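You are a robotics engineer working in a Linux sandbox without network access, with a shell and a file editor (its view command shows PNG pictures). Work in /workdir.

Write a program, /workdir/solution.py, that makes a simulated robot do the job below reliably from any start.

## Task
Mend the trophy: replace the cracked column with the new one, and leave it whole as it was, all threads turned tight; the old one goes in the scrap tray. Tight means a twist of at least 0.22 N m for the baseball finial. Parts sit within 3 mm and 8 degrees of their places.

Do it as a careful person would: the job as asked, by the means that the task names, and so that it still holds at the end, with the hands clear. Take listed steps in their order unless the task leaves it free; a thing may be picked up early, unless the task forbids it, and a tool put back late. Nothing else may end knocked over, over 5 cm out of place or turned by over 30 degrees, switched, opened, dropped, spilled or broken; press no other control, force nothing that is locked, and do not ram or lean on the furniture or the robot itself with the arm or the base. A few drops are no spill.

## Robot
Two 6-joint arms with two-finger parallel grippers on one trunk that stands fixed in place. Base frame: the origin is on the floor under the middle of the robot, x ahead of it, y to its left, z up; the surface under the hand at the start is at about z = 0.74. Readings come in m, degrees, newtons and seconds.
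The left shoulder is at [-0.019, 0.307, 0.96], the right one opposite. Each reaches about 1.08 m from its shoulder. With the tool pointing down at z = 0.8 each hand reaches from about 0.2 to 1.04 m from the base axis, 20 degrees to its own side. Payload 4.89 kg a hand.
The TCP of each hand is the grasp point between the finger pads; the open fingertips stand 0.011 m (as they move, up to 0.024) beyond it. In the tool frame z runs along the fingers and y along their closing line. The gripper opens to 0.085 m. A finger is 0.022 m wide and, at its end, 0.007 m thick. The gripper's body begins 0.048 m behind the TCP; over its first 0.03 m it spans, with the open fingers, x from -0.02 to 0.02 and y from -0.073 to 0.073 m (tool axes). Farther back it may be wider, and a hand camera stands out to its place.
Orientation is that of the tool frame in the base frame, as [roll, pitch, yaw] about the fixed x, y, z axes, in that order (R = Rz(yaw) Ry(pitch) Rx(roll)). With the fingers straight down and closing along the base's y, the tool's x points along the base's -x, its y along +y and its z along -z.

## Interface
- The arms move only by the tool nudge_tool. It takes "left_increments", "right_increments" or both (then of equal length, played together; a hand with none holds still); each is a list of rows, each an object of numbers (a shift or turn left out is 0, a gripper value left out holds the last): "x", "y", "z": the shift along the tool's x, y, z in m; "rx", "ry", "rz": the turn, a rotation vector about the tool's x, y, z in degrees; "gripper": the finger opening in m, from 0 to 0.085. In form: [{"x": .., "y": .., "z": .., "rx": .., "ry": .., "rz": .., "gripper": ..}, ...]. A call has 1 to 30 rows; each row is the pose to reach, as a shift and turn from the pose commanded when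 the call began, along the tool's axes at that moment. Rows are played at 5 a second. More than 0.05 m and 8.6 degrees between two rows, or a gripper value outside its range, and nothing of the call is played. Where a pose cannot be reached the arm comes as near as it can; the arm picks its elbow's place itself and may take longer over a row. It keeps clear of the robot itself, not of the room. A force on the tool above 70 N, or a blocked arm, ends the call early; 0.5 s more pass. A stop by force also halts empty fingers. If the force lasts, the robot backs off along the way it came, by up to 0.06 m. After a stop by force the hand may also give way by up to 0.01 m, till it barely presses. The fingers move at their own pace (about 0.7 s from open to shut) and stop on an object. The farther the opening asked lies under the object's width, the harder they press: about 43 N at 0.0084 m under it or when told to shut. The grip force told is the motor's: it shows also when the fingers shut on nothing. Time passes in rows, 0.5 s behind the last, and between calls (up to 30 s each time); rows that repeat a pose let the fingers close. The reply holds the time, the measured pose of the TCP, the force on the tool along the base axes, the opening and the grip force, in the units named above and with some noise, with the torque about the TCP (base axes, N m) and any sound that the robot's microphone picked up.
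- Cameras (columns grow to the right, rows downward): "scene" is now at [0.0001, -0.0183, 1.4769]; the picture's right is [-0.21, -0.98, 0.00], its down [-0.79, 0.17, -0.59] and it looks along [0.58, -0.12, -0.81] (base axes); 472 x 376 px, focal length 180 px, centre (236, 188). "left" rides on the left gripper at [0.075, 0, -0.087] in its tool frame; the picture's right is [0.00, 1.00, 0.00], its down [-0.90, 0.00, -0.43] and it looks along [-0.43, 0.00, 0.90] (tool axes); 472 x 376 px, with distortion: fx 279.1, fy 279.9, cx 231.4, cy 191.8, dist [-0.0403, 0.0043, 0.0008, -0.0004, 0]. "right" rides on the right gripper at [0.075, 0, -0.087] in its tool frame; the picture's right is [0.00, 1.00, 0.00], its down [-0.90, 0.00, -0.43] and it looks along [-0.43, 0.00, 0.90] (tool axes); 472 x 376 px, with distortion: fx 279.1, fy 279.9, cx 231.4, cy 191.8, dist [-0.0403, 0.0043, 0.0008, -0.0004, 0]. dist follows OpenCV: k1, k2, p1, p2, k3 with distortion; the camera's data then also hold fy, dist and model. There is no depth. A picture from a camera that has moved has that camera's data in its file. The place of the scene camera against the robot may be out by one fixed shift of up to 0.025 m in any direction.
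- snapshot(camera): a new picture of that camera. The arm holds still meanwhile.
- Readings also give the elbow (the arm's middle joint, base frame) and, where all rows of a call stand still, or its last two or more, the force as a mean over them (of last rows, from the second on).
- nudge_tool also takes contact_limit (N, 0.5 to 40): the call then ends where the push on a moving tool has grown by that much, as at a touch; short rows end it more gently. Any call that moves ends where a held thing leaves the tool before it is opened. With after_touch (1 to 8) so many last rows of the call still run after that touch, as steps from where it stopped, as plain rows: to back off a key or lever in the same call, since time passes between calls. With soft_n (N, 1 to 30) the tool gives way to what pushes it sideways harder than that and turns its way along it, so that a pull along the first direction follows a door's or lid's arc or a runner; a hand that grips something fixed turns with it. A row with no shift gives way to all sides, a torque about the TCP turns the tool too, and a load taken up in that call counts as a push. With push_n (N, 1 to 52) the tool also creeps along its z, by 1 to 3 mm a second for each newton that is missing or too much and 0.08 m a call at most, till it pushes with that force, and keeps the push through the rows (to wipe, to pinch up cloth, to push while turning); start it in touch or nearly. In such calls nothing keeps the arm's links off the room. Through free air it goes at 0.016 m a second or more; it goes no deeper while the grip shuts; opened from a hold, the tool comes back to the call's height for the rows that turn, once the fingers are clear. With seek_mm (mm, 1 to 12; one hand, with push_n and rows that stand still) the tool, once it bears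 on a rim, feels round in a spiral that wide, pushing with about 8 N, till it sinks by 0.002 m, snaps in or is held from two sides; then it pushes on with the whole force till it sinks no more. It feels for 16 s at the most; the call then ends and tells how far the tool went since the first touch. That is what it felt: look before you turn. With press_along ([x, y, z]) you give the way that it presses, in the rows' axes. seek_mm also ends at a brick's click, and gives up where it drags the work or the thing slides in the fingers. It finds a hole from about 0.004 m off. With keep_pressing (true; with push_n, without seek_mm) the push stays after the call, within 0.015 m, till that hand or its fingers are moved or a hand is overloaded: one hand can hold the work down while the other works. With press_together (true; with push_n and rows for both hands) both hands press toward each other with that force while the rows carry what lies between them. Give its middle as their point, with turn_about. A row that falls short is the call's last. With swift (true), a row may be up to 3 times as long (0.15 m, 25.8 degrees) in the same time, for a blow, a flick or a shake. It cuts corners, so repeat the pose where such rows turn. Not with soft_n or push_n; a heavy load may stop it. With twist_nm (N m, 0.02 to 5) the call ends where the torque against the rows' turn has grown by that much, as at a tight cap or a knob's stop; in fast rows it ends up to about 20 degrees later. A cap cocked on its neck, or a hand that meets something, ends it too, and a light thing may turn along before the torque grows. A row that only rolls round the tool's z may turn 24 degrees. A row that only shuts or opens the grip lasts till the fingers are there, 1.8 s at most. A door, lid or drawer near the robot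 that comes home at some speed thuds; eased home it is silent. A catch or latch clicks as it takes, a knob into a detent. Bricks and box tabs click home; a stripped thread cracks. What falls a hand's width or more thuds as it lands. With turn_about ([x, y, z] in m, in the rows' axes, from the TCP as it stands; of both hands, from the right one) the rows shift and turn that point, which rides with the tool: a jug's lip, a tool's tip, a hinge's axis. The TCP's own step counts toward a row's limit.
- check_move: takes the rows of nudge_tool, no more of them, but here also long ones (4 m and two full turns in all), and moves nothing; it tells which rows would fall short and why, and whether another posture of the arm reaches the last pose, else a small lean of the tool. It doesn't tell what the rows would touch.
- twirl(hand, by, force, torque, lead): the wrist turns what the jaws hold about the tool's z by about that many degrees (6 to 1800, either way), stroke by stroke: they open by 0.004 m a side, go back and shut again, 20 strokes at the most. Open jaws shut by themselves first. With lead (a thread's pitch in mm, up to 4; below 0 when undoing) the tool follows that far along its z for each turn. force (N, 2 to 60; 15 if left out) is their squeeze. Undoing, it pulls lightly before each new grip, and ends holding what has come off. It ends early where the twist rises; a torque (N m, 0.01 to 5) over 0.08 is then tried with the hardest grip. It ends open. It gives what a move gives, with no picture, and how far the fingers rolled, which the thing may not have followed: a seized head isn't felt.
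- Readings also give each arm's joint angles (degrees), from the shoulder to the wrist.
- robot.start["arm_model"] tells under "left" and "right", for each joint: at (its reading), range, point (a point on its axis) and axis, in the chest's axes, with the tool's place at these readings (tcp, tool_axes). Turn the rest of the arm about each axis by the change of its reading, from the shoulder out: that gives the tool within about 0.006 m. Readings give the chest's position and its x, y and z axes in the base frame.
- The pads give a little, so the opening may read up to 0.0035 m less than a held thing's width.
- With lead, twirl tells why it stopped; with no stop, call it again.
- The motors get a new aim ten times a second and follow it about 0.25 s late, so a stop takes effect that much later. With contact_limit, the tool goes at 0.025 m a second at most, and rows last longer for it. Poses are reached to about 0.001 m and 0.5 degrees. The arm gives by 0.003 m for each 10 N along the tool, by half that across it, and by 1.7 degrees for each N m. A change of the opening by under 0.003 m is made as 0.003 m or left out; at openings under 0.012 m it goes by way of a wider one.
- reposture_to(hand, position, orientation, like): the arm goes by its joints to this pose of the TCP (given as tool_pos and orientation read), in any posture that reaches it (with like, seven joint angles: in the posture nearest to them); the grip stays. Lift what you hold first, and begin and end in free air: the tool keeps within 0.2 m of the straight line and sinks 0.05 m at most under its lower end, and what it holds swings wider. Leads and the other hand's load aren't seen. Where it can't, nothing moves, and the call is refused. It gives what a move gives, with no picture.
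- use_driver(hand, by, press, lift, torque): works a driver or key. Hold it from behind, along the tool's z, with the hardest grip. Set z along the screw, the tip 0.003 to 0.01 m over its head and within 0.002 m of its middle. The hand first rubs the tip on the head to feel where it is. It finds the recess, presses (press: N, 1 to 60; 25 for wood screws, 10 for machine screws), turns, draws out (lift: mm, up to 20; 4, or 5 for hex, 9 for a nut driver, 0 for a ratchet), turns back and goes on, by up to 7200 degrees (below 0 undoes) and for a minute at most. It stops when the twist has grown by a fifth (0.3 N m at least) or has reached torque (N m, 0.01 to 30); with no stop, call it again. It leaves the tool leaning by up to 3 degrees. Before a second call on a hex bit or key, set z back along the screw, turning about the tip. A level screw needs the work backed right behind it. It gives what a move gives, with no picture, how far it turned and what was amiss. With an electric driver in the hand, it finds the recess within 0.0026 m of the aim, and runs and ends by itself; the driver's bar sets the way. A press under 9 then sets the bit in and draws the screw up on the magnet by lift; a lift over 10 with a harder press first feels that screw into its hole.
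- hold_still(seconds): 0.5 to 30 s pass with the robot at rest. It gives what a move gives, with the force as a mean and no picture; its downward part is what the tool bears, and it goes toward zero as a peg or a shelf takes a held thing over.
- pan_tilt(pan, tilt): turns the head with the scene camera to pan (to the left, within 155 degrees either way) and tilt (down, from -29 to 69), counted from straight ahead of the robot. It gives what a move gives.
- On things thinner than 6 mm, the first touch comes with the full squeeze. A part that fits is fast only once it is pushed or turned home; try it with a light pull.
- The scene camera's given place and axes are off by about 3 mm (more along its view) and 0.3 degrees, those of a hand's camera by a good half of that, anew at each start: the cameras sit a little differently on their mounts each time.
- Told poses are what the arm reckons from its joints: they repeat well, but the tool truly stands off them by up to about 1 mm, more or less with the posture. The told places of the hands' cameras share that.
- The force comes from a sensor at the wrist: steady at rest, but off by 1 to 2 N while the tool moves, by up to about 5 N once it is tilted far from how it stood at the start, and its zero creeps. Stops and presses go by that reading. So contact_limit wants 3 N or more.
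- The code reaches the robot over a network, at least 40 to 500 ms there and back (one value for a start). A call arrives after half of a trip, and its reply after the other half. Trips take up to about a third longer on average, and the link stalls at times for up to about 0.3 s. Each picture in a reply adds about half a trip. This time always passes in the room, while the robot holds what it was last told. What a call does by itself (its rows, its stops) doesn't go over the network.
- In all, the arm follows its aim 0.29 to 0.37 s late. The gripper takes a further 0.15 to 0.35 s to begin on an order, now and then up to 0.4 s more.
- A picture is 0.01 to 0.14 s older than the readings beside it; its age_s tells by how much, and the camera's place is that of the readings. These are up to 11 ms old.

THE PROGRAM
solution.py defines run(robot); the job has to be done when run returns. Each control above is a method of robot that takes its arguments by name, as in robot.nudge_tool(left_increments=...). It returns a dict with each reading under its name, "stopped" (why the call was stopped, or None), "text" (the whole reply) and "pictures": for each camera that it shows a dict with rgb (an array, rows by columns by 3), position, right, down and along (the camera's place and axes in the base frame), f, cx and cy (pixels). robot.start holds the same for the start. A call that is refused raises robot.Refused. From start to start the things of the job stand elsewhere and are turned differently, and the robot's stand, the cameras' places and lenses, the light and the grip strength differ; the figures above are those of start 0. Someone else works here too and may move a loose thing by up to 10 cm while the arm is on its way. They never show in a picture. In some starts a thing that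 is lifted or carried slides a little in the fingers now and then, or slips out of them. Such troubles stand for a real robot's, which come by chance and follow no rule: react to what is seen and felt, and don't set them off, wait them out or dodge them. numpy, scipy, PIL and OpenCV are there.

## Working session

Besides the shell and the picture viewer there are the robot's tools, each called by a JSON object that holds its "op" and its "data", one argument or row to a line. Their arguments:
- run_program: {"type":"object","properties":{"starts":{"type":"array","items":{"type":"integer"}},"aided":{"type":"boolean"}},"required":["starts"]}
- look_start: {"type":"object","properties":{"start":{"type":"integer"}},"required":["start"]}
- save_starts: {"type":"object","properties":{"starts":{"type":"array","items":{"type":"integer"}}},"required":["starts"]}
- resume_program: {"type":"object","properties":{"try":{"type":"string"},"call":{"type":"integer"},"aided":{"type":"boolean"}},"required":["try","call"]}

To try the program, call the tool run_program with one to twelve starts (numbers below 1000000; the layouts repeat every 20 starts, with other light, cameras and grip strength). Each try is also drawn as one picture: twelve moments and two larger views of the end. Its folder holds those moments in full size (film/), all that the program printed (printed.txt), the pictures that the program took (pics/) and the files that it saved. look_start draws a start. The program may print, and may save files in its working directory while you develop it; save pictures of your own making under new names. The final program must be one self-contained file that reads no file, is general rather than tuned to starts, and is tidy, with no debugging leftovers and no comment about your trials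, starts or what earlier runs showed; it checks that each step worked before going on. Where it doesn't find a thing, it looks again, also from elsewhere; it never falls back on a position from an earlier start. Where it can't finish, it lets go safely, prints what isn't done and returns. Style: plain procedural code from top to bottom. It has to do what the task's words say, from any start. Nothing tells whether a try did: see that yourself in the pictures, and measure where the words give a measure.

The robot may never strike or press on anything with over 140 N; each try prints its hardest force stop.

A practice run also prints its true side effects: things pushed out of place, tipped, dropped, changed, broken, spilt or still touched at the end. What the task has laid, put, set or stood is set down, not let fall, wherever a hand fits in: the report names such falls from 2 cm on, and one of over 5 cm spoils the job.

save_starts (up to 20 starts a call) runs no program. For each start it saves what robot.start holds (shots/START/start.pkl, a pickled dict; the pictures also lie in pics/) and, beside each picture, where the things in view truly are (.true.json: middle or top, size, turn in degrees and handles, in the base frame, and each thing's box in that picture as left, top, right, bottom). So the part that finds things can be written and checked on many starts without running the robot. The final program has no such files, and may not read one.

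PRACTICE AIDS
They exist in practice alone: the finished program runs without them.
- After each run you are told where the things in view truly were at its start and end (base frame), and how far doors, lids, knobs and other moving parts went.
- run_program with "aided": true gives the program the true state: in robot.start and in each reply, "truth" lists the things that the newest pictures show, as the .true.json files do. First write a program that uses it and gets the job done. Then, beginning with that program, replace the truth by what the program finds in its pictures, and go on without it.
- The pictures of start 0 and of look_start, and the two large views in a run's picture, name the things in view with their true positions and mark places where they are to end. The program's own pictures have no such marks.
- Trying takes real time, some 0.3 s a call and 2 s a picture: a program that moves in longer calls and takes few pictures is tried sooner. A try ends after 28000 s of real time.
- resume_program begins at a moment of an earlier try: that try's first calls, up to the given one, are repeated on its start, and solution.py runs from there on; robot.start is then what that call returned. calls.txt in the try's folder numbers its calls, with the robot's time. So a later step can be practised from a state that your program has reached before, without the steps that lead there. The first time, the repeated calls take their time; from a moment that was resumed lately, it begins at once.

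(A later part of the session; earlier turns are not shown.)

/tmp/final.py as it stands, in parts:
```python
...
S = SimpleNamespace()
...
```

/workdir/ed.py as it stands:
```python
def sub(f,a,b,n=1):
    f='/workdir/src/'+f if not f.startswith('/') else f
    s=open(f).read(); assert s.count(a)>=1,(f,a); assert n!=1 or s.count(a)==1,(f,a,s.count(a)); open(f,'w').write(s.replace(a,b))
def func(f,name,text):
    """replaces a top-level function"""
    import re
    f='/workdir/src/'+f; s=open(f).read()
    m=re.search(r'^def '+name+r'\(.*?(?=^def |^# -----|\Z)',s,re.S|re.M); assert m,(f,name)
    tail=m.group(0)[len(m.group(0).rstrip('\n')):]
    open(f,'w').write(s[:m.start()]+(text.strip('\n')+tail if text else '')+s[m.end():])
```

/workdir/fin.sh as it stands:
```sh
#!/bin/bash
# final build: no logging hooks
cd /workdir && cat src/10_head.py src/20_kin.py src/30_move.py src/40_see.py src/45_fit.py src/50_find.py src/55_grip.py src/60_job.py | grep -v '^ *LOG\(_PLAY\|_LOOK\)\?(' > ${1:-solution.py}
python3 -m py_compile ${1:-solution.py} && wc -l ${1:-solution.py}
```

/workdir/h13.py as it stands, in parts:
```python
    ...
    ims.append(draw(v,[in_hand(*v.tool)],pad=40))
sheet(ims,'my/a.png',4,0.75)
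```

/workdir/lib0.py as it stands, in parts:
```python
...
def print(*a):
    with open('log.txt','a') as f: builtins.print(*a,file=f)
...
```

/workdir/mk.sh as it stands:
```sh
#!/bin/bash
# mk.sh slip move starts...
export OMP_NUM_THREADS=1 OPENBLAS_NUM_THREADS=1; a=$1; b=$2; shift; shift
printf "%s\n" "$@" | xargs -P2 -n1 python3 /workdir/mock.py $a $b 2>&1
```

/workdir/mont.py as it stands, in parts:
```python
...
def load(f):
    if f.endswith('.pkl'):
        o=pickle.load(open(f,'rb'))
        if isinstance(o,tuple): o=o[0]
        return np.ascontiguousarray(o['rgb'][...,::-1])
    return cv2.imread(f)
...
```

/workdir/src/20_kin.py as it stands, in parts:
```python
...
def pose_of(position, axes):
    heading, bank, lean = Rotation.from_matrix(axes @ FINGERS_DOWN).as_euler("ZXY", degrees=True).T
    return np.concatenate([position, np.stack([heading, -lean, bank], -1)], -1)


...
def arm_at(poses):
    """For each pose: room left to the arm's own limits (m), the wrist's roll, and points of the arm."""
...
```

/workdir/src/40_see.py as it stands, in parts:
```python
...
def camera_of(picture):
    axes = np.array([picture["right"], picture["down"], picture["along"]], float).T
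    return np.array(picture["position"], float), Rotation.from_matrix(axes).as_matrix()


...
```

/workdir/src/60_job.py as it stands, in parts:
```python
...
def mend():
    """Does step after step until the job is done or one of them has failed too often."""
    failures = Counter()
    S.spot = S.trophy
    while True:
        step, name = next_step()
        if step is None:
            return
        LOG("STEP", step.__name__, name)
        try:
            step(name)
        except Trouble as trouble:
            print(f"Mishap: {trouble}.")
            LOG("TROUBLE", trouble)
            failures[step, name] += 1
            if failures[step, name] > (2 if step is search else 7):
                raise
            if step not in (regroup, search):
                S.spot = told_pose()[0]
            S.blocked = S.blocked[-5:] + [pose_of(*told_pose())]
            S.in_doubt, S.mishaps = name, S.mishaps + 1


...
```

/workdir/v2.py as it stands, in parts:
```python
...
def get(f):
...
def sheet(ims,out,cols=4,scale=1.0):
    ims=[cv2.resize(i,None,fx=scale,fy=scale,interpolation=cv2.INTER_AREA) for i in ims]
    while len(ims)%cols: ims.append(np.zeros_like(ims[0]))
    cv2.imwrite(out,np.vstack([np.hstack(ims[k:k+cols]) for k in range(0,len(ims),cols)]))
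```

```bash
cd /workdir; for s in $(seq 48 59); do echo -n "$s: "; grep -h "^loosen\|^torques [^ ]*[0-9]\|^finial turned" runs/019_start$s/log.txt | cut -c1-90 | tr '\n' ';'; echo " probes $(grep -c '^probe' runs/019_start$s/log.txt) $(grep '^on_rod finial' runs/019_start$s/log.txt | tail -1 | cut -c15-42)"; done; for s in 48 51; do grep "^STEP\|^see_trophy" runs/019_start$s/log.txt | sed -E 's/see_trophy \[[^]]*\] ([-0-9.]*).*/\1/' | tr '\n' ' '; echo; done
```

```text
48: loosen False [0.13, 0.08, 0.05, 0.06, 0.05];finial turned 0.0064;torques [0.39, 0.4, 0.53, 0.6, 0.55]; probes 10 [0.2365, 0.0184, 0.1098] 0.8
49: loosen False [0.12, 0.07, 0.05, 0.06, 0.03];finial turned 0.0047;torques [0.36, 0.22, 0.43, 0.52, 0.38]; probes 6 [0.0008, -0.2797, 0.302] 0.7
50: loosen False [0.12, 0.06, 0.07, 0.04, 0.05];finial turned 0.0058;torques [0.43, 0.4, 0.3, 0.26, 0.36]; probes 6 [0.1073, -0.2048, 0.0576] 0.
51: loosen False [0.09, 0.08, 0.05, 0.04, 0.06];finial turned 0.0057;torques [0.45, 0.59, 0.45, 0.18, 0.53]; probes 6 [-0.4277, -0.0243, 1.2022] 0
52: loosen False [0.09, 0.07, 0.04, 0.06, 0.04];finial turned 0.0058;torques [0.32, 0.39, 0.28, 0.47, 0.45]; probes 6 [-0.0681, -0.1111, 0.4251] 0
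53: loosen False [0.13, 0.08, 0.06, 0.05, 0.06];finial turned 0.0057;torques [0.39, 0.44, 0.34, 0.5, 0.61]; probes 6 [-0.1036, 0.2217, -0.4469] 0
54: loosen False [0.12, 0.08, 0.06, 0.05, 0.04];finial turned 0.0047;torques [0.28, 0.37, 0.39, 0.26, 0.44]; probes 6 [0.0233, 0.0111, 0.4851] 0.7
55: loosen False [0.13, 0.08, 0.05, 0.04, 0.05];finial turned 0.0057;torques [0.37, 0.42, 0.41, 0.6, 0.52]; probes 6 [0.0653, -0.0658, -0.6464] 0
56: loosen False [0.11, 0.06, 0.04, 0.04, 0.03];finial turned 0.0058;torques [0.23, 0.31, 0.37, 0.3, 0.33]; probes 6 [-0.1689, -0.1378, 0.2281] 0
57: loosen False [0.12, 0.04, 0.04, 0.05, 0.04];finial turned 0.0057;torques [0.45, 0.45, 0.41, 0.51, 0.66]; probes 6 [-0.2648, 0.0285, 0.2496] 0.
58: loosen False [0.12, 0.05, 0.03, 0.06, 0.05];finial turned 0.0054;torques [0.27, 0.23, 0.37, 0.31, 0.35]; probes 6 [-0.5922, -0.1237, 0.4061] 0
59: loosen False [0.12, 0.07, 0.05, 0.04, 0.02];finial turned 0.0053;torques [0.33, 0.36, 0.31, 0.48, 0.48]; probes 7 [-0.3421, -0.4138, -0.0136] 
STEP search new column STEP clear_away finial 58.1 59.3 STEP clear_away urn 58.7 58.5 58.5 58.8 STEP clear_away cup riser 59.1 59.1 59.5 STEP clear_away marble disc 59.6 57.7 58.3 STEP clear_away column ring 58.6 58.9 60.6 STEP scrap cracked column 60.9 59.8 59.5 STEP mount new column 59.2 59.9 STEP mount column ring 58.2 58.3 STEP mount marble disc 58.6 58.6 STEP mount cup riser 58.7 58.5 STEP mount urn 58.3 58.2 STEP mount finial 58.4 STEP tighten finial 52.4 50.9 
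STEP search new column STEP clear_away finial -13.6 -9.1 STEP clear_away urn -9.3 -9.2 -9.4 -9.5 STEP clear_away cup riser -9.5 -9.5 -9.7 STEP clear_away marble disc -9.7 -10.0 -9.9 STEP regroup marble disc -8.9 STEP search marble disc STEP clear_away column ring -9.1 -9.4 -9.5 STEP scrap cracked column -9.1 -9.3 -9.2 STEP mount new column -9.3 -9.7 STEP mount column ring -9.5 -9.5 STEP mount marble disc -9.4 -9.6 STEP mount cup riser -9.5 -9.5 STEP mount urn -9.4 -9.4 STEP mount finial -10.0 STEP tighten finial -9.6 -9.6 
```

View /workdir/runs/019_start48/film.png

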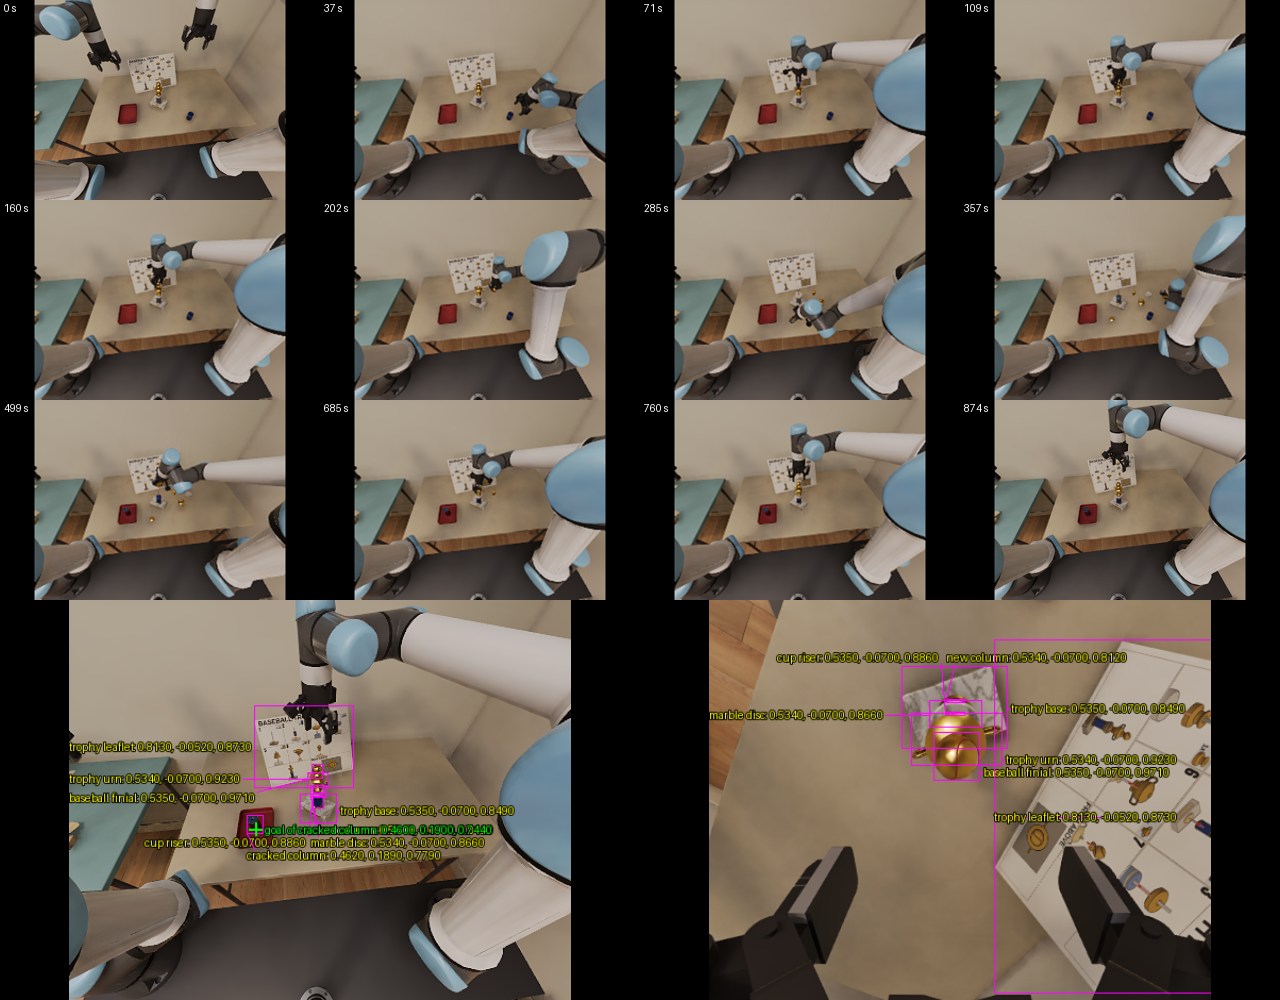

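```bash
cd /workdir; cp solution.py old/sol_019_dev.py; python3 - <<'E'
from ed import *
sub('60_job.py','''    except Trouble as trouble:
        undone =''','''    except (Trouble, robot.Refused) as trouble:
        undone =''')
E
./fin.sh; python3 lint.py solution.py; grep -n -i "LOG\b\|truth\|pickle\|open(\|trial\|debug\|layout" solution.py; awk 'length>120' solution.py | wc -l; grep -n "#" solution.py | grep -v "# ------" | cut -c1-150 | sed -E 's/^([0-9]+):.*#/\1 #/'; grep -c '^$' solution.py; tail -42 solution.py; ./mk.sh 0.003 0.003 9 10
```

```text
1730 solution.py
unused top ['run']
lathe shadows {'seat'}
S attrs never read set()
533:    r, g, b = np.moveaxis(np.log(blurred + 8), -1, 0)
961:                found.append((abs(np.log(size / 0.8)) + 4 * np.linalg.norm((place - spot)[:2]), place))
0
19 # how far the hand can lean near the table
21 # the cost of a pose that cannot be used
27 # What is known of the robot and the table as the job goes on.
80 # sharp corners show as lines, and so do bands on a straight wall
111 # Points along the middle of the urn's two handles.
409 # the way round that the wrist allows
909 # a ball shows little of its depth and tilt
947 # no fingers
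994 # that is a piece of something else
1024 # the urn's handles belong between the fingers
1182 # by this much the head's camera is out
1320 # it is looked for anew
1661 # it has slid down the rod, and is put on anew
306
    while True:
        step, name = next_step()
        if step is None:
            return
        try:
            step(name)
        except Trouble as trouble:
            print(f"Mishap: {trouble}.")
            failures[step, name] += 1
            if failures[step, name] > (2 if step is search else 7):
                raise
            if step not in (regroup, search):
                S.spot = told_pose()[0]
            S.blocked = S.blocked[-5:] + [pose_of(*told_pose())]
            S.in_doubt, S.mishaps = name, S.mishaps + 1


def run(robot):
    S.robot, S.reply = robot, robot.start
    S.arm, S.aim = measure_arm(robot.start), told_pose()
    position, axes = camera_of(robot.start["pictures"]["right"])
    S.camera = S.aim[1].T @ (position - S.aim[0]), S.aim[1].T @ axes
    S.mounting, S.table_tone, S.blocked, S.mishaps = np.zeros(6), {}, [], 0
    S.table = S.leaflet = S.tray = S.trophy = S.held = S.fallen = S.in_doubt = S.obstacle = None
    S.stack, S.loose, S.unwanted = [OLD] + WHOLE[1:], {}, OLD
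    S.tight, S.unscrewed = True, 0.0

    try:
        survey()
        mend()
        print("The trophy is mended, and the cracked column is in the scrap tray.")
    except (Trouble, robot.Refused) as trouble:
        undone = ["scrapping the cracked column"] * (not scrapped())
        undone += [f"mounting the {name}" for name in WHOLE if name not in S.stack or OLD in S.stack]
        print(f"Stopped: {trouble}. Not done: {', '.join(undone + ['the last tightening and check'])}.")
    for _ in range(3):
        try:
            back_off()
            shift_by(max(TABLE + 0.38 - told_pose()[0][2], 0.001) * UP)
            return
        except Trouble as trouble:
            print(f"The hand did not get clear: {trouble}.")
9 OK sim 673 calls 282 pics 81 cpu 62 room -0.01 gap 0.003 213 | 220:MOVED finial [-0.03   0.005  0.   ] | finial is not where it was. done 
10 OK sim 687 calls 291 pics 90 cpu 76 room -0.009 gap 0.003 266 | 322:MOVED marble disc [-0.049 -0.029  0.   ]; 348:MOVED urn [-0.07  -0.064  0.   ]; 403:MOVED finial [ 0.031 -0.027  0.   ]; 435:MOVED finial [-0.005  0.01   0.   ]; 447:MOVED finial [-0.002 -0.014  0.   ] | marble disc is not where it was. urn is not where it was. finial is not where it was. done 
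```

{"op": "run_program", "data": {
  "starts": [200,201,202,203,204,205,206,207,208,209,210,211]
}}

```text
start 200: the program ran to its end; ended at 850 s after 409 calls; force stops 0; side effects: none; picture: runs/020_start200/film.png
truly, at the start (base frame, m): trophy base middle [0.503, -0.18, 0.849], turned -67.0 degrees; new column middle [0.511, -0.433, 0.775], turned 19.0 degrees; column ring middle [0.503, -0.18, 0.853], turned -67.0 degrees; marble disc middle [0.503, -0.18, 0.866], turned -67.0 degrees; cup riser middle [0.503, -0.18, 0.886], turned -67.0 degrees; trophy urn middle [0.503, -0.18, 0.923], turned -67.0 degrees; baseball finial middle [0.503, -0.18, 0.971], turned -67.0 degrees; cracked column middle [0.503, -0.18, 0.812], turned -67.0 degrees; scrap top [0.46, 0.19, 0.744], turned -90.0 degrees
truly, at the end (base frame, m): trophy base middle [0.501, -0.18, 0.849], turned -66.0 degrees; new column middle [0.502, -0.18, 0.812], turned -3.0 degrees; column ring middle [0.502, -0.18, 0.853], turned -17.0 degrees; marble disc middle [0.501, -0.18, 0.866], turned -59.0 degrees; cup riser middle [0.501, -0.18, 0.886], turned 126.0 degrees; trophy urn middle [0.501, -0.18, 0.923], turned -66.0 degrees; baseball finial middle [0.501, -0.18, 0.971], turned 126.0 degrees; cracked column middle [0.462, 0.19, 0.779], turned 10.0 degrees; scrap top [0.46, 0.19, 0.744], turned -90.0 degrees; trophy leaflet middle [0.766, -0.281, 0.873], turned -86.0 degrees
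Mishap: the cup riser slipped out of the fingers.
The trophy is mended, and the cracked column is in the scrap tray.

start 201: the program ran to its end; ended at 752 s after 378 calls; force stops 0; side effects: none; picture: runs/020_start201/film.png
truly, at the start (base frame, m): trophy base middle [0.313, -0.1, 0.849], turned -121.0 degrees; new column middle [0.529, -0.001, 0.775], turned -43.0 degrees; column ring middle [0.313, -0.1, 0.853], turned -121.0 degrees; marble disc middle [0.313, -0.1, 0.866], turned -121.0 degrees; cup riser middle [0.313, -0.1, 0.886], turned -121.0 degrees; trophy urn middle [0.313, -0.1, 0.923], turned -121.0 degrees; baseball finial middle [0.313, -0.1, 0.971], turned -121.0 degrees; cracked column middle [0.313, -0.1, 0.812], turned -121.0 degrees; scrap top [0.41, 0.24, 0.744], turned -90.0 degrees
truly, at the end (base frame, m): trophy base middle [0.315, -0.101, 0.849], turned -123.0 degrees; new column middle [0.315, -0.101, 0.812], turned -14.0 degrees; marble disc middle [0.315, -0.101, 0.866], turned -122.0 degrees; cup riser middle [0.315, -0.1, 0.886], turned -159.0 degrees; trophy urn middle [0.315, -0.101, 0.923], turned -122.0 degrees; baseball finial middle [0.315, -0.101, 0.971], turned 40.0 degrees; cracked column middle [0.413, 0.242, 0.779], turned 19.0 degrees; scrap top [0.41, 0.24, 0.744], turned -90.0 degrees
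Mishap: the cup riser is not where it was.
The trophy is mended, and the cracked column is in the scrap tray.

start 202: the program ran to its end; ended at 877 s after 439 calls; force stops 0; side effects: none; picture: runs/020_start202/film.png
truly, at the start (base frame, m): trophy base middle [0.504, -0.028, 0.849], turned -77.0 degrees; new column middle [0.396, -0.395, 0.775], turned 83.0 degrees; column ring middle [0.504, -0.028, 0.853], turned -77.0 degrees; marble disc middle [0.504, -0.028, 0.866], turned -77.0 degrees; cup riser middle [0.504, -0.028, 0.886], turned -77.0 degrees; trophy urn middle [0.504, -0.028, 0.923], turned -77.0 degrees; baseball finial middle [0.504, -0.028, 0.971], turned -77.0 degrees; cracked column middle [0.504, -0.028, 0.812], turned -77.0 degrees; scrap top [0.41, 0.24, 0.744], turned -90.0 degrees
truly, at the end (base frame, m): trophy base middle [0.504, -0.028, 0.849], turned -77.0 degrees; new column middle [0.504, -0.028, 0.812], turned 146.0 degrees; column ring middle [0.504, -0.028, 0.853], turned -1.0 degrees; marble disc middle [0.504, -0.028, 0.866], turned -116.0 degrees; cup riser middle [0.504, -0.028, 0.886], turned -22.0 degrees; trophy urn middle [0.504, -0.028, 0.923], turned -78.0 degrees; baseball finial middle [0.504, -0.028, 0.971], turned 97.0 degrees; cracked column middle [0.411, 0.241, 0.779], turned -98.0 degrees; scrap top [0.41, 0.24, 0.744], turned -90.0 degrees; trophy leaflet middle [0.723, -0.085, 0.873], turned -95.0 degrees
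Mishap: the marble disc slipped out of the fingers.
Mishap: the column ring slipped out of the fingers.
Mishap: the new column slipped out of the fingers.
Mishap: the new column slipped out of the fingers.
The trophy is mended, and the cracked column is in the scrap tray.

start 203: the program ran to its end; ended at 720 s after 370 calls; force stops 0; side effects: none; picture: runs/020_start203/film.png
truly, at the start (base frame, m): trophy base middle [0.453, -0.159, 0.849], turned -98.0 degrees; new column middle [0.353, -0.371, 0.775], turned -22.0 degrees; column ring middle [0.453, -0.159, 0.853], turned -98.0 degrees; marble disc middle [0.453, -0.159, 0.866], turned -98.0 degrees; cup riser middle [0.453, -0.159, 0.886], turned -98.0 degrees; trophy urn middle [0.453, -0.159, 0.923], turned -98.0 degrees; baseball finial middle [0.453, -0.159, 0.971], turned -98.0 degrees; cracked column middle [0.453, -0.159, 0.812], turned -98.0 degrees; scrap top [0.41, 0.24, 0.744], turned -90.0 degrees; scrap tray middle [0.41, 0.24, 0.755], turned -90.0 degrees
truly, at the end (base frame, m): trophy base middle [0.455, -0.158, 0.849], turned -97.0 degrees; new column middle [0.456, -0.158, 0.812], turned 67.0 degrees; column ring middle [0.455, -0.157, 0.853], turned -82.0 degrees; marble disc middle [0.455, -0.157, 0.866], turned -97.0 degrees; cup riser middle [0.455, -0.157, 0.886], turned -149.0 degrees; trophy urn middle [0.455, -0.157, 0.923], turned -98.0 degrees; baseball finial middle [0.455, -0.158, 0.971], turned -134.0 degrees; cracked column middle [0.413, 0.242, 0.779], turned -42.0 degrees; scrap top [0.41, 0.24, 0.744], turned -90.0 degrees; trophy leaflet middle [0.656, -0.214, 0.873], turned -88.0 degrees
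The trophy is mended, and the cracked column is in the scrap tray.

start 204: the program ran to its end; ended at 842 s after 359 calls; force stops 0; side effects: none; picture: runs/020_start204/film.png
truly, at the start (base frame, m): trophy base middle [0.408, -0.303, 0.849], turned -23.0 degrees; new column middle [0.572, -0.429, 0.775], turned 74.0 degrees; column ring middle [0.408, -0.303, 0.853], turned -23.0 degrees; marble disc middle [0.408, -0.303, 0.866], turned -23.0 degrees; cup riser middle [0.408, -0.303, 0.886], turned -23.0 degrees; trophy urn middle [0.408, -0.303, 0.923], turned -23.0 degrees; baseball finial middle [0.408, -0.303, 0.971], turned -23.0 degrees; cracked column middle [0.408, -0.303, 0.812], turned -23.0 degrees; scrap top [0.46, 0.19, 0.744], turned -90.0 degrees
truly, at the end (base frame, m): trophy base middle [0.407, -0.302, 0.849], turned -25.0 degrees; new column middle [0.407, -0.302, 0.812], turned 2.0 degrees; column ring middle [0.407, -0.302, 0.853], turned -111.0 degrees; marble disc middle [0.408, -0.303, 0.866], turned -1.0 degrees; cup riser middle [0.408, -0.303, 0.886], turned -21.0 degrees; trophy urn middle [0.408, -0.302, 0.923], turned -25.0 degrees; baseball finial middle [0.407, -0.302, 0.971], turned 157.0 degrees; cracked column middle [0.461, 0.188, 0.779], turned 99.0 degrees; scrap top [0.46, 0.19, 0.744], turned -90.0 degrees
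The trophy is mended, and the cracked column is in the scrap tray.

start 205: the program ran to its end; ended at 762 s after 375 calls; force stops 0; side effects: none; picture: runs/020_start205/film.png
truly, at the start (base frame, m): trophy base middle [0.604, -0.21, 0.849], turned -114.0 degrees; new column middle [0.448, -0.094, 0.775], turned 41.0 degrees; column ring middle [0.604, -0.21, 0.853], turned -114.0 degrees; marble disc middle [0.604, -0.21, 0.866], turned -114.0 degrees; cup riser middle [0.604, -0.21, 0.886], turned -114.0 degrees; trophy urn middle [0.604, -0.21, 0.923], turned -114.0 degrees; baseball finial middle [0.604, -0.21, 0.971], turned -114.0 degrees; cracked column middle [0.604, -0.21, 0.812], turned -114.0 degrees; scrap top [0.46, 0.24, 0.744], turned -90.0 degrees
truly, at the end (base frame, m): trophy base middle [0.604, -0.209, 0.849], turned -117.0 degrees; new column middle [0.603, -0.209, 0.812], turned 29.0 degrees; column ring middle [0.603, -0.209, 0.853], turned -132.0 degrees; marble disc middle [0.603, -0.209, 0.866], turned -141.0 degrees; cup riser middle [0.603, -0.209, 0.886], turned -159.0 degrees; trophy urn middle [0.603, -0.21, 0.923], turned -117.0 degrees; baseball finial middle [0.604, -0.209, 0.971], turned 49.0 degrees; cracked column middle [0.461, 0.239, 0.779], turned -30.0 degrees; scrap top [0.46, 0.24, 0.744], turned -90.0 degrees; trophy leaflet middle [0.809, -0.028, 0.873], turned -88.0 degrees
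Mishap: the marble disc slipped out of the fingers.
The trophy is mended, and the cracked column is in the scrap tray.

start 206: the program ran to its end; ended at 759 s after 373 calls; force stops 0; side effects: none; picture: runs/020_start206/film.png
truly, at the start (base frame, m): trophy base middle [0.449, -0.081, 0.849], turned -135.0 degrees; new column middle [0.43, -0.262, 0.775], turned -63.0 degrees; column ring middle [0.449, -0.081, 0.853], turned -135.0 degrees; marble disc middle [0.449, -0.081, 0.866], turned -135.0 degrees; cup riser middle [0.449, -0.081, 0.886], turned -135.0 degrees; trophy urn middle [0.449, -0.081, 0.923], turned -135.0 degrees; baseball finial middle [0.449, -0.081, 0.971], turned -135.0 degrees; cracked column middle [0.449, -0.081, 0.812], turned -135.0 degrees; scrap top [0.46, 0.29, 0.744], turned -90.0 degrees; trophy leaflet middle [0.742, -0.003, 0.873], turned -83.0 degrees; scrap tray middle [0.46, 0.29, 0.755], turned -90.0 degrees
truly, at the end (base frame, m): trophy base middle [0.449, -0.081, 0.849], turned -135.0 degrees; new column middle [0.449, -0.082, 0.812], turned -114.0 degrees; column ring middle [0.45, -0.081, 0.853], turned -94.0 degrees; marble disc middle [0.449, -0.082, 0.866], turned -159.0 degrees; cup riser middle [0.449, -0.082, 0.886], turned -127.0 degrees; trophy urn middle [0.45, -0.082, 0.923], turned -136.0 degrees; baseball finial middle [0.449, -0.081, 0.971], turned 28.0 degrees; cracked column middle [0.463, 0.292, 0.779], turned -49.0 degrees; scrap top [0.46, 0.29, 0.744], turned -90.0 degrees; trophy leaflet middle [0.742, -0.003, 0.873], turned -83.0 degrees
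Mishap: the cup riser is not where it was.
The trophy is mended, and the cracked column is in the scrap tray.

start 207: the program ran to its end; ended at 971 s after 455 calls; force stops 0; side effects: bt cup is still touched; picture: runs/020_start207/film.png
truly, at the start (base frame, m): trophy base middle [0.348, -0.324, 0.849], turned -52.0 degrees; new column middle [0.475, -0.258, 0.775], turned 43.0 degrees; column ring middle [0.348, -0.323, 0.853], turned -52.0 degrees; marble disc middle [0.348, -0.323, 0.866], turned -52.0 degrees; cup riser middle [0.348, -0.323, 0.886], turned -52.0 degrees; trophy urn middle [0.348, -0.323, 0.923], turned -52.0 degrees; baseball finial middle [0.348, -0.323, 0.971], turned -52.0 degrees; cracked column middle [0.348, -0.323, 0.812], turned -52.0 degrees; scrap top [0.41, 0.09, 0.744], turned -90.0 degrees; scrap tray middle [0.41, 0.09, 0.755], turned -90.0 degrees
truly, at the end (base frame, m): trophy base middle [0.346, -0.324, 0.849], turned -29.0 degrees; new column middle [0.346, -0.325, 0.812], turned 167.0 degrees; column ring middle [0.345, -0.324, 0.853], turned 106.0 degrees; marble disc middle [0.347, -0.324, 0.866], turned -17.0 degrees; cup riser middle [0.346, -0.325, 0.886], turned -13.0 degrees; trophy urn middle [0.572, -0.17, 0.778], turned 55.0 degrees; baseball finial middle [0.552, -0.409, 0.764], turned 50.0 degrees; cracked column middle [0.412, 0.092, 0.779], turned 113.0 degrees; scrap top [0.41, 0.09, 0.744], turned -90.0 degrees; trophy leaflet middle [0.768, -0.274, 0.873], turned -89.0 degrees; scrap tray middle [0.41, 0.09, 0.755], turned -90.0 degrees
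Mishap: the new column cannot be made out in the fingers.
Mishap: the column ring slipped out of the fingers.
Mishap: the marble disc slipped out of the fingers.
Mishap: the urn slipped out of the fingers.
Mishap: something is in the way of the urn.
Mishap: something is in the way of the urn.
Mishap: something is in the way of the urn.
Mishap: something is in the way of the urn.
Mishap: something is in the way of the urn.
Mishap: something is in the way of the urn.
Mishap: something is in the way of the urn.
Mishap: something is in the way of the urn.
Mishap: something is in the way of the urn.
Stopped: something is in the way of the urn. Not done: mounting the urn, mounting the finial, the last tightening and check.
The hand did not get clear: something is in the way of the urn.
The hand did not get clear: something is in the way of the urn.
The hand did not get clear: something is in the way of the urn.

start 208: the program ran to its end; ended at 841 s after 390 calls; force stops 0; side effects: none; picture: runs/020_start208/film.png
truly, at the start (base frame, m): trophy base middle [0.536, -0.069, 0.849], turned -122.0 degrees; new column middle [0.368, -0.292, 0.775], turned 115.0 degrees; column ring middle [0.536, -0.069, 0.853], turned -122.0 degrees; marble disc middle [0.536, -0.069, 0.866], turned -122.0 degrees; cup riser middle [0.536, -0.069, 0.886], turned -122.0 degrees; trophy urn middle [0.536, -0.069, 0.923], turned -122.0 degrees; baseball finial middle [0.536, -0.069, 0.971], turned -122.0 degrees; cracked column middle [0.536, -0.069, 0.812], turned -122.0 degrees; scrap top [0.46, 0.19, 0.744], turned -90.0 degrees
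truly, at the end (base frame, m): trophy base middle [0.536, -0.067, 0.849], turned -124.0 degrees; new column middle [0.536, -0.067, 0.812], turned 60.0 degrees; column ring middle [0.536, -0.067, 0.853], turned -136.0 degrees; marble disc middle [0.535, -0.067, 0.866], turned -124.0 degrees; cup riser middle [0.536, -0.067, 0.886], turned -141.0 degrees; trophy urn middle [0.536, -0.067, 0.923], turned -125.0 degrees; baseball finial middle [0.536, -0.067, 0.971], turned 32.0 degrees; cracked column middle [0.462, 0.19, 0.779], turned -81.0 degrees; scrap top [0.46, 0.19, 0.744], turned -90.0 degrees; trophy leaflet middle [0.813, -0.052, 0.873], turned -79.0 degrees
Mishap: the new column is not where it was.
Mishap: the new column slipped out of the fingers.
The trophy is mended, and the cracked column is in the scrap tray.

start 209: the program ran to its end; ended at 702 s after 358 calls; force stops 0; side effects: none; picture: runs/020_start209/film.png
truly, at the start (base frame, m): trophy base middle [0.518, -0.105, 0.849], turned -113.0 degrees; new column middle [0.335, -0.24, 0.775], turned 63.0 degrees; column ring middle [0.518, -0.105, 0.853], turned -113.0 degrees; marble disc middle [0.518, -0.105, 0.866], turned -113.0 degrees; cup riser middle [0.518, -0.105, 0.886], turned -113.0 degrees; trophy urn middle [0.518, -0.105, 0.923], turned -113.0 degrees; baseball finial middle [0.518, -0.105, 0.971], turned -113.0 degrees; cracked column middle [0.518, -0.105, 0.812], turned -113.0 degrees; scrap top [0.46, 0.24, 0.744], turned -90.0 degrees; trophy leaflet middle [0.706, -0.129, 0.873], turned -89.0 degrees
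truly, at the end (base frame, m): trophy base middle [0.518, -0.104, 0.849], turned -112.0 degrees; new column middle [0.517, -0.104, 0.812], turned 121.0 degrees; column ring middle [0.517, -0.104, 0.853], turned -92.0 degrees; marble disc middle [0.517, -0.104, 0.866], turned -109.0 degrees; cup riser middle [0.517, -0.104, 0.886], turned -109.0 degrees; trophy urn middle [0.518, -0.104, 0.923], turned -113.0 degrees; baseball finial middle [0.518, -0.104, 0.971], turned 26.0 degrees; cracked column middle [0.462, 0.241, 0.779], turned -85.0 degrees; scrap top [0.46, 0.24, 0.744], turned -90.0 degrees; trophy leaflet middle [0.706, -0.129, 0.873], turned -89.0 degrees
The trophy is mended, and the cracked column is in the scrap tray.

start 210: the program ran to its end; ended at 792 s after 362 calls; force stops 0; side effects: none; picture: runs/020_start210/film.png
truly, at the start (base frame, m): trophy base middle [0.544, -0.128, 0.849], turned -113.0 degrees; new column middle [0.44, -0.251, 0.775], turned -77.0 degrees; column ring middle [0.544, -0.128, 0.853], turned -113.0 degrees; marble disc middle [0.544, -0.128, 0.866], turned -113.0 degrees; cup riser middle [0.544, -0.128, 0.886], turned -113.0 degrees; trophy urn middle [0.544, -0.128, 0.923], turned -113.0 degrees; baseball finial middle [0.544, -0.128, 0.971], turned -113.0 degrees; cracked column middle [0.544, -0.128, 0.812], turned -113.0 degrees; scrap top [0.51, 0.29, 0.744], turned -90.0 degrees
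truly, at the end (base frame, m): trophy base middle [0.544, -0.128, 0.849], turned -114.0 degrees; new column middle [0.545, -0.128, 0.812], turned -48.0 degrees; column ring middle [0.545, -0.128, 0.853], turned -103.0 degrees; marble disc middle [0.545, -0.128, 0.866], turned -120.0 degrees; cup riser middle [0.544, -0.128, 0.886], turned -101.0 degrees; trophy urn middle [0.545, -0.128, 0.923], turned -113.0 degrees; baseball finial middle [0.544, -0.128, 0.971], turned 35.0 degrees; cracked column middle [0.514, 0.293, 0.779], turned -70.0 degrees; scrap top [0.51, 0.29, 0.744], turned -90.0 degrees; trophy leaflet middle [0.834, -0.004, 0.873], turned -89.0 degrees
The trophy is mended, and the cracked column is in the scrap tray.

start 211: the program ran to its end; ended at 445 s after 196 calls; force stops 0; side effects: bt cup is still touched; picture: runs/020_start211/film.png
truly, at the start (base frame, m): trophy base middle [0.383, -0.188, 0.849], turned -15.0 degrees; new column middle [0.473, -0.419, 0.775], turned 163.0 degrees; column ring middle [0.383, -0.188, 0.853], turned -15.0 degrees; marble disc middle [0.383, -0.188, 0.866], turned -15.0 degrees; cup riser middle [0.383, -0.188, 0.886], turned -15.0 degrees; trophy urn middle [0.383, -0.188, 0.923], turned -15.0 degrees; baseball finial middle [0.383, -0.188, 0.971], turned -15.0 degrees; cracked column middle [0.383, -0.188, 0.812], turned -15.0 degrees; scrap top [0.41, 0.19, 0.744], turned -90.0 degrees; trophy leaflet middle [0.654, -0.145, 0.873], turned -101.0 degrees
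truly, at the end (base frame, m): trophy base middle [0.384, -0.188, 0.849], turned -15.0 degrees; new column middle [0.473, -0.419, 0.775], turned 163.0 degrees; column ring middle [0.384, -0.188, 0.853], turned -15.0 degrees; marble disc middle [0.384, -0.188, 0.866], turned -15.0 degrees; cup riser middle [0.384, -0.188, 0.886], turned -14.0 degrees; trophy urn middle [0.188, -0.067, 0.737], turned 110.0 degrees; baseball finial middle [0.596, -0.473, 0.764], turned 3.0 degrees; cracked column middle [0.384, -0.188, 0.812], turned -15.0 degrees; scrap top [0.41, 0.19, 0.744], turned -90.0 degrees
Mishap: the urn slipped out of the fingers.
Mishap: the urn was not found.
Mishap: the urn was not found.
Mishap: the urn was not found.
Stopped: the urn was not found. Not done: scrapping the cracked column, mounting the new column, mounting the column ring, mounting the marble disc, mounting the cup riser, mounting the urn, mounting the finial, the last tightening and check.
```

View /workdir/runs/020_start211/film.png

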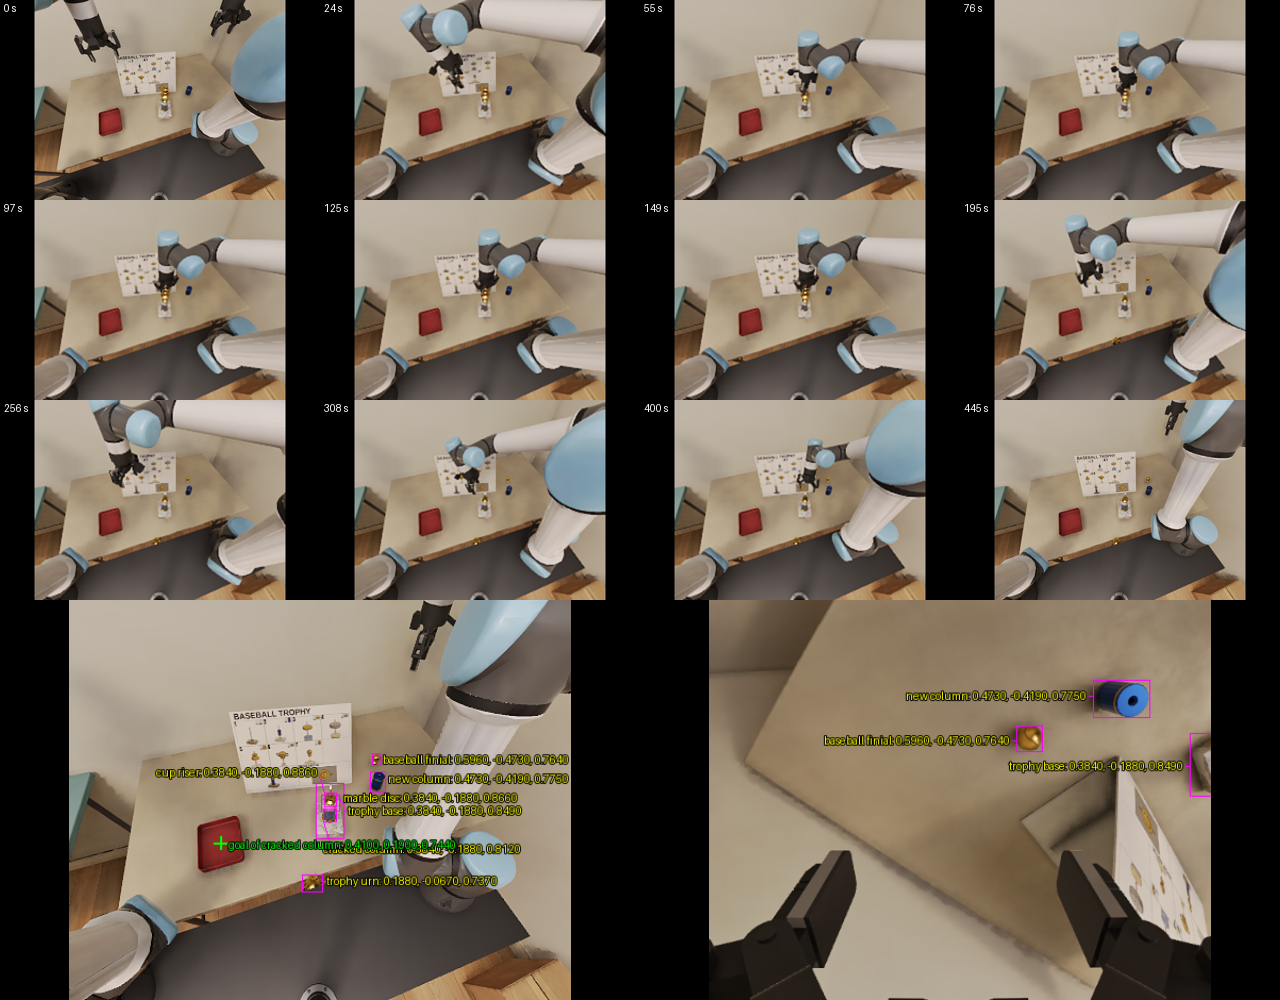

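View /workdir/runs/020_start207/film.png

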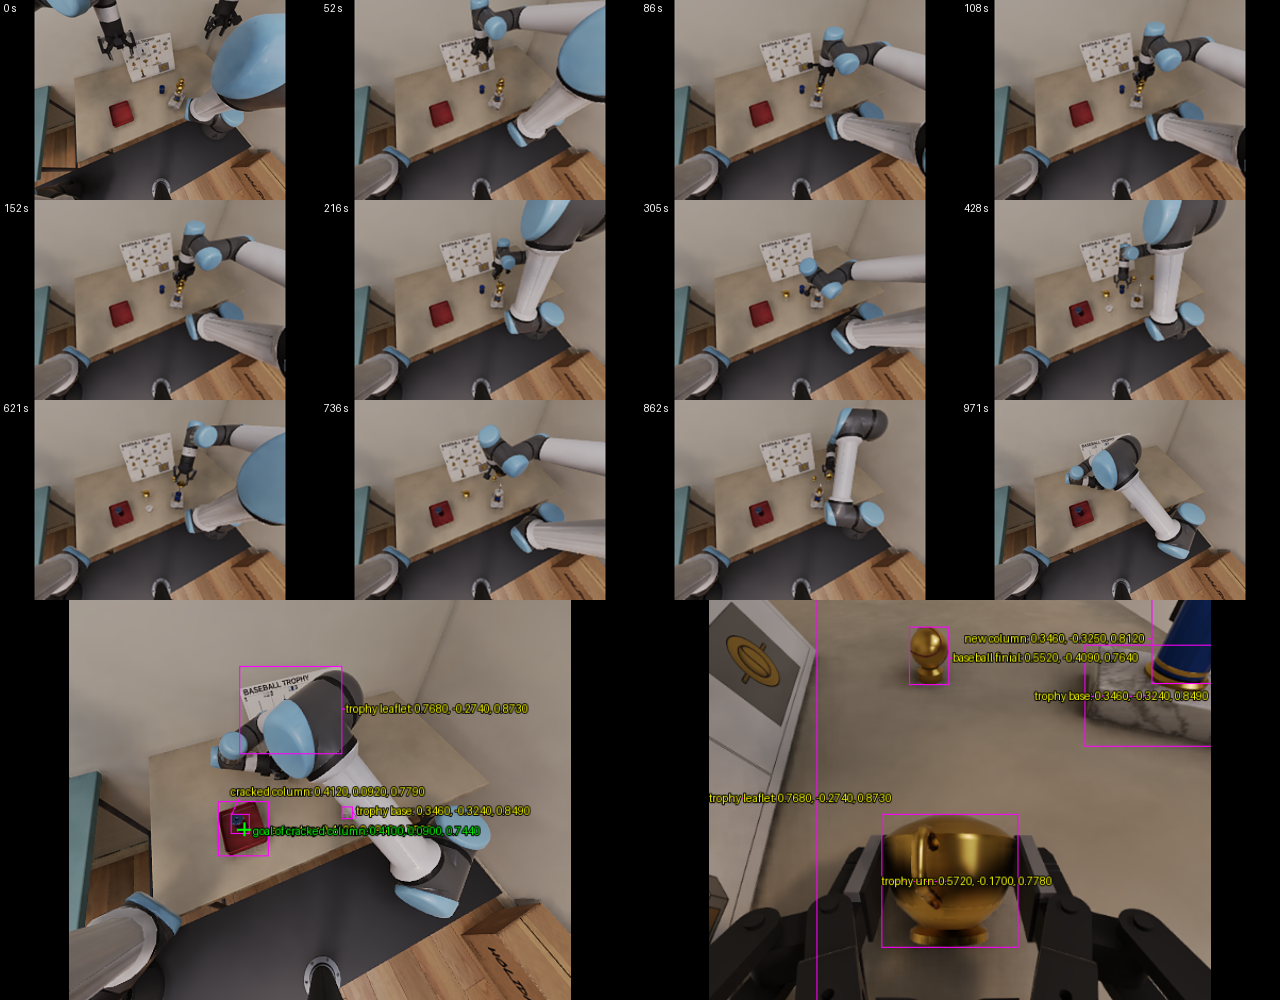

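```bash
cd /workdir; cp solution.py old/sol_020.py; ls runs/020_start211 runs/020_start211/film; ls runs/020_start211/pics | grep png | tr '\n' ' ' | cut -c1-900; echo; sed -n 78,104p runs/020_start211/calls.txt | cut -c1-220
```

```text
runs/020_start211:
calls.txt
film
film.png
pics
printed.txt
solution.py

runs/020_start211/film:
00_0s.png
01_24s.png
02_55s.png
03_76s.png
04_97s.png
05_125s.png
06_149s.png
07_195s.png
08_256s.png
09_308s.png
10_400s.png
11_445s.png
000_left.png 000_right.png 000_scene.png 004_right.png 006_right.png 009_right.png 011_right.png 014_right.png 016_right.png 019_right.png 023_right.png 101_right.png 105_right.png 110_right.png 113_right.png 115_right.png 118_right.png 123_right.png 128_right.png 130_right.png 132_right.png 135_right.png 137_right.png 140_right.png 143_right.png 146_right.png 148_right.png 150_right.png 152_right.png 154_right.png 157_right.png 159_right.png 161_right.png 163_right.png 165_right.png 168_right.png 170_right.png 172_right.png 175_right.png 178_right.png 181_right.png 183_right.png 185_right.png 187_right.png 189_right.png 191_right.png 194_right.png 196_right.png 198_right.png 200_right.png 202_right.png 204_right.png 207_right.png 209_right.png 213_right.png 215_right.png 218_right.png 220_right.png 222_right.png 224_right.png 226_right.png 228_right.png 230_right.png 

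78 151.8 s nudge_tool
79 153.0 s nudge_tool
80 155.1 s nudge_tool
81 155.2 s snapshot
82 162.9 s nudge_tool
83 164.6 s nudge_tool
84 164.6 s snapshot
85 166.2 s nudge_tool
86 168.2 s nudge_tool
87 169.7 s nudge_tool
88 171.1 s nudge_tool
89 171.2 s snapshot
90 174.6 s nudge_tool
91 174.6 s snapshot
92 177.2 s nudge_tool
93 177.3 s snapshot
94 178.5 s nudge_tool
95 179.8 s nudge_tool
96 179.8 s snapshot
97 182.4 s nudge_tool
98 184.0 s nudge_tool
99 188.5 s nudge_tool
100 188.5 s snapshot
101 193.1 s nudge_tool
102 194.5 s nudge_tool
103 196.4 s nudge_tool
104 196.5 s snapshot
```

```bash
cd /workdir; tail -62 runs/020_start207/calls.txt | awk '{printf "%s:%s:%s ", $1,$2,substr($4,1,4)}'; echo; ls runs/020_start207/pics/*.png | tail -18 | xargs -n1 basename | tr '\n' ' '; cat runs/020_start207/pics/000_right.json | head -c 700; echo; cat > h17.py <<'E'
from v2 import *
import json
v=get(sorted(glob.glob('runs/017_start47/*set_down*.pkl'))[0]); cam=S.camera
d=sys.argv[1]; ims=[]
for f in sorted(glob.glob(d+'/pics/*_right.json'))[int(sys.argv[2]):int(sys.argv[3]) or None]:
    j=json.load(open(f)); p,a=camera_of(j); A=a@cam[1].T; P=p-A@cam[0]; pose=pose_of(P,A); room,roll,pts=arm_at(pose)
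    print(f[-14:-11],pose[:3].round(3),pose[3:].round(0),'room %.3f roll %.0f'%(room,roll),'arm z',pts[:,2].round(3))
    im=cv2.imread(f[:-5]+'.png'); cv2.putText(im,f[-14:-11],(5,25),0,0.9,(255,255,255),2); ims.append(im)
sheet(ims,'my/a.png',4,0.68)
E
python3 h17.py runs/020_start207 -20 -8
```

```text
394:860.1:nudg 395:860.3:snap 396:862.1:nudg 397:863.5:nudg 398:864.7:nudg 399:866.1:nudg 400:873.5:nudg 401:875.8:nudg 402:876.0:snap 403:878.0:nudg 404:879.5:nudg 405:880.6:nudg 406:882.1:nudg 407:889.6:nudg 408:892.4:nudg 409:892.6:snap 410:894.5:nudg 411:895.8:nudg 412:897.0:nudg 413:898.4:nudg 414:902.8:nudg 415:903.0:snap 416:905.1:nudg 417:906.5:nudg 418:907.6:nudg 419:909.1:nudg 420:914.6:nudg 421:914.8:snap 422:916.6:nudg 423:918.0:nudg 424:919.1:nudg 425:920.6:nudg 426:928.1:nudg 427:930.7:nudg 428:930.9:snap 429:933.3:nudg 430:934.7:nudg 431:935.8:nudg 432:937.3:nudg 433:942.3:nudg 434:942.5:snap 435:944.2:nudg 436:945.7:nudg 437:946.9:nudg 438:948.4:nudg 439:950.1:nudg 440:950.4:snap 441:952.4:nudg 442:953.8:nudg 443:954.9:nudg 444:956.4:nudg 445:958.0:nudg 446:958.2:snap 447:960.2:nudg 448:961.7:nudg 449:962.9:nudg 450:964.3:nudg 451:965.7:nudg 452:965.9:snap 453:967.9:nudg 454:969.3:nudg 455:970.5:nudg 
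417_right.png 419_right.png 421_right.png 423_right.png 428_right.png 431_right.png 433_right.png 439_right.png 446_right.png 454_right.png 461_right.png 467_right.png 474_right.png 481_right.png 487_right.png 493_right.png 500_right.png 506_right.png {"position": [0.3514, -0.5333, 1.2496], "right": [0.0002, 1.0, -0.0008], "down": [0.9023, 0.0002, 0.431], "along": [0.431, -0.0008, -0.9023], "f": 279.1, "cx": 231.4, "cy": 191.8, "fy": 279.9, "dist": [-0.0403, 0.0043, 0.0008, -0.0004, 0], "model": "radial", "age_s": 0.026}
413 [ 0.312 -0.266  1.029] [-60.  20.  -0.] room 0.038 roll 81 arm z [1.256 1.251 1.251 1.271]
415 [ 0.449 -0.206  1.1  ] [ 0. -0.  0.] room 0.171 roll 11 arm z [1.342 1.342 1.342 1.352]
417 [ 0.479 -0.151  0.867] [-20.  20.  -0.] room 0.159 roll 42 arm z [1.095 1.069 1.069 1.146]
419 [ 0.519 -0.198  0.868] [100.  20.  -0.] room 0.205 roll -100 arm z [1.096 1.101 1.101 1.169]
421 [ 0.547 -0.226  0.818] [116.  50.  -0.] room 0.280 roll -139 arm z [0.974 1.032 1.032 1.106]
423 [ 0.553 -0.223  0.818] [122.  50.  -0.] room 0.272 roll -144 arm z [0.975 1.036 1.036 1.107]
428 [ 0.522 -0.17   0.767] [122.  50.  -0.] room 0.275 roll -139 arm z [0.923 0.981 0.981 1.062]
431 [ 0.522 -0.17   0.807] [122.  50.  -0.] room 0.279 roll -139 arm z [0.963 1.02  1.02  1.096]
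433 [ 0.533 -0.263  0.81 ] [ 70. -65.   0.] room 0.190 roll -25 arm z [0.913 0.994 0.994 1.061]
439 [ 0.534 -0.164  0.81 ] [ 70. -65.  -1.] room 0.122 roll -19 arm z [0.912 0.997 0.997 1.054]
446 [ 0.517 -0.533  0.809] [-30. -65.  -0.] room 0.146 roll 0 arm z [0.911 1.002 1.002 1.062]
454 [ 0.457 -0.116  0.811] [-60. -65.  -0.] room 0.188 roll 34 arm z [0.913 0.988 0.988 1.071]
```

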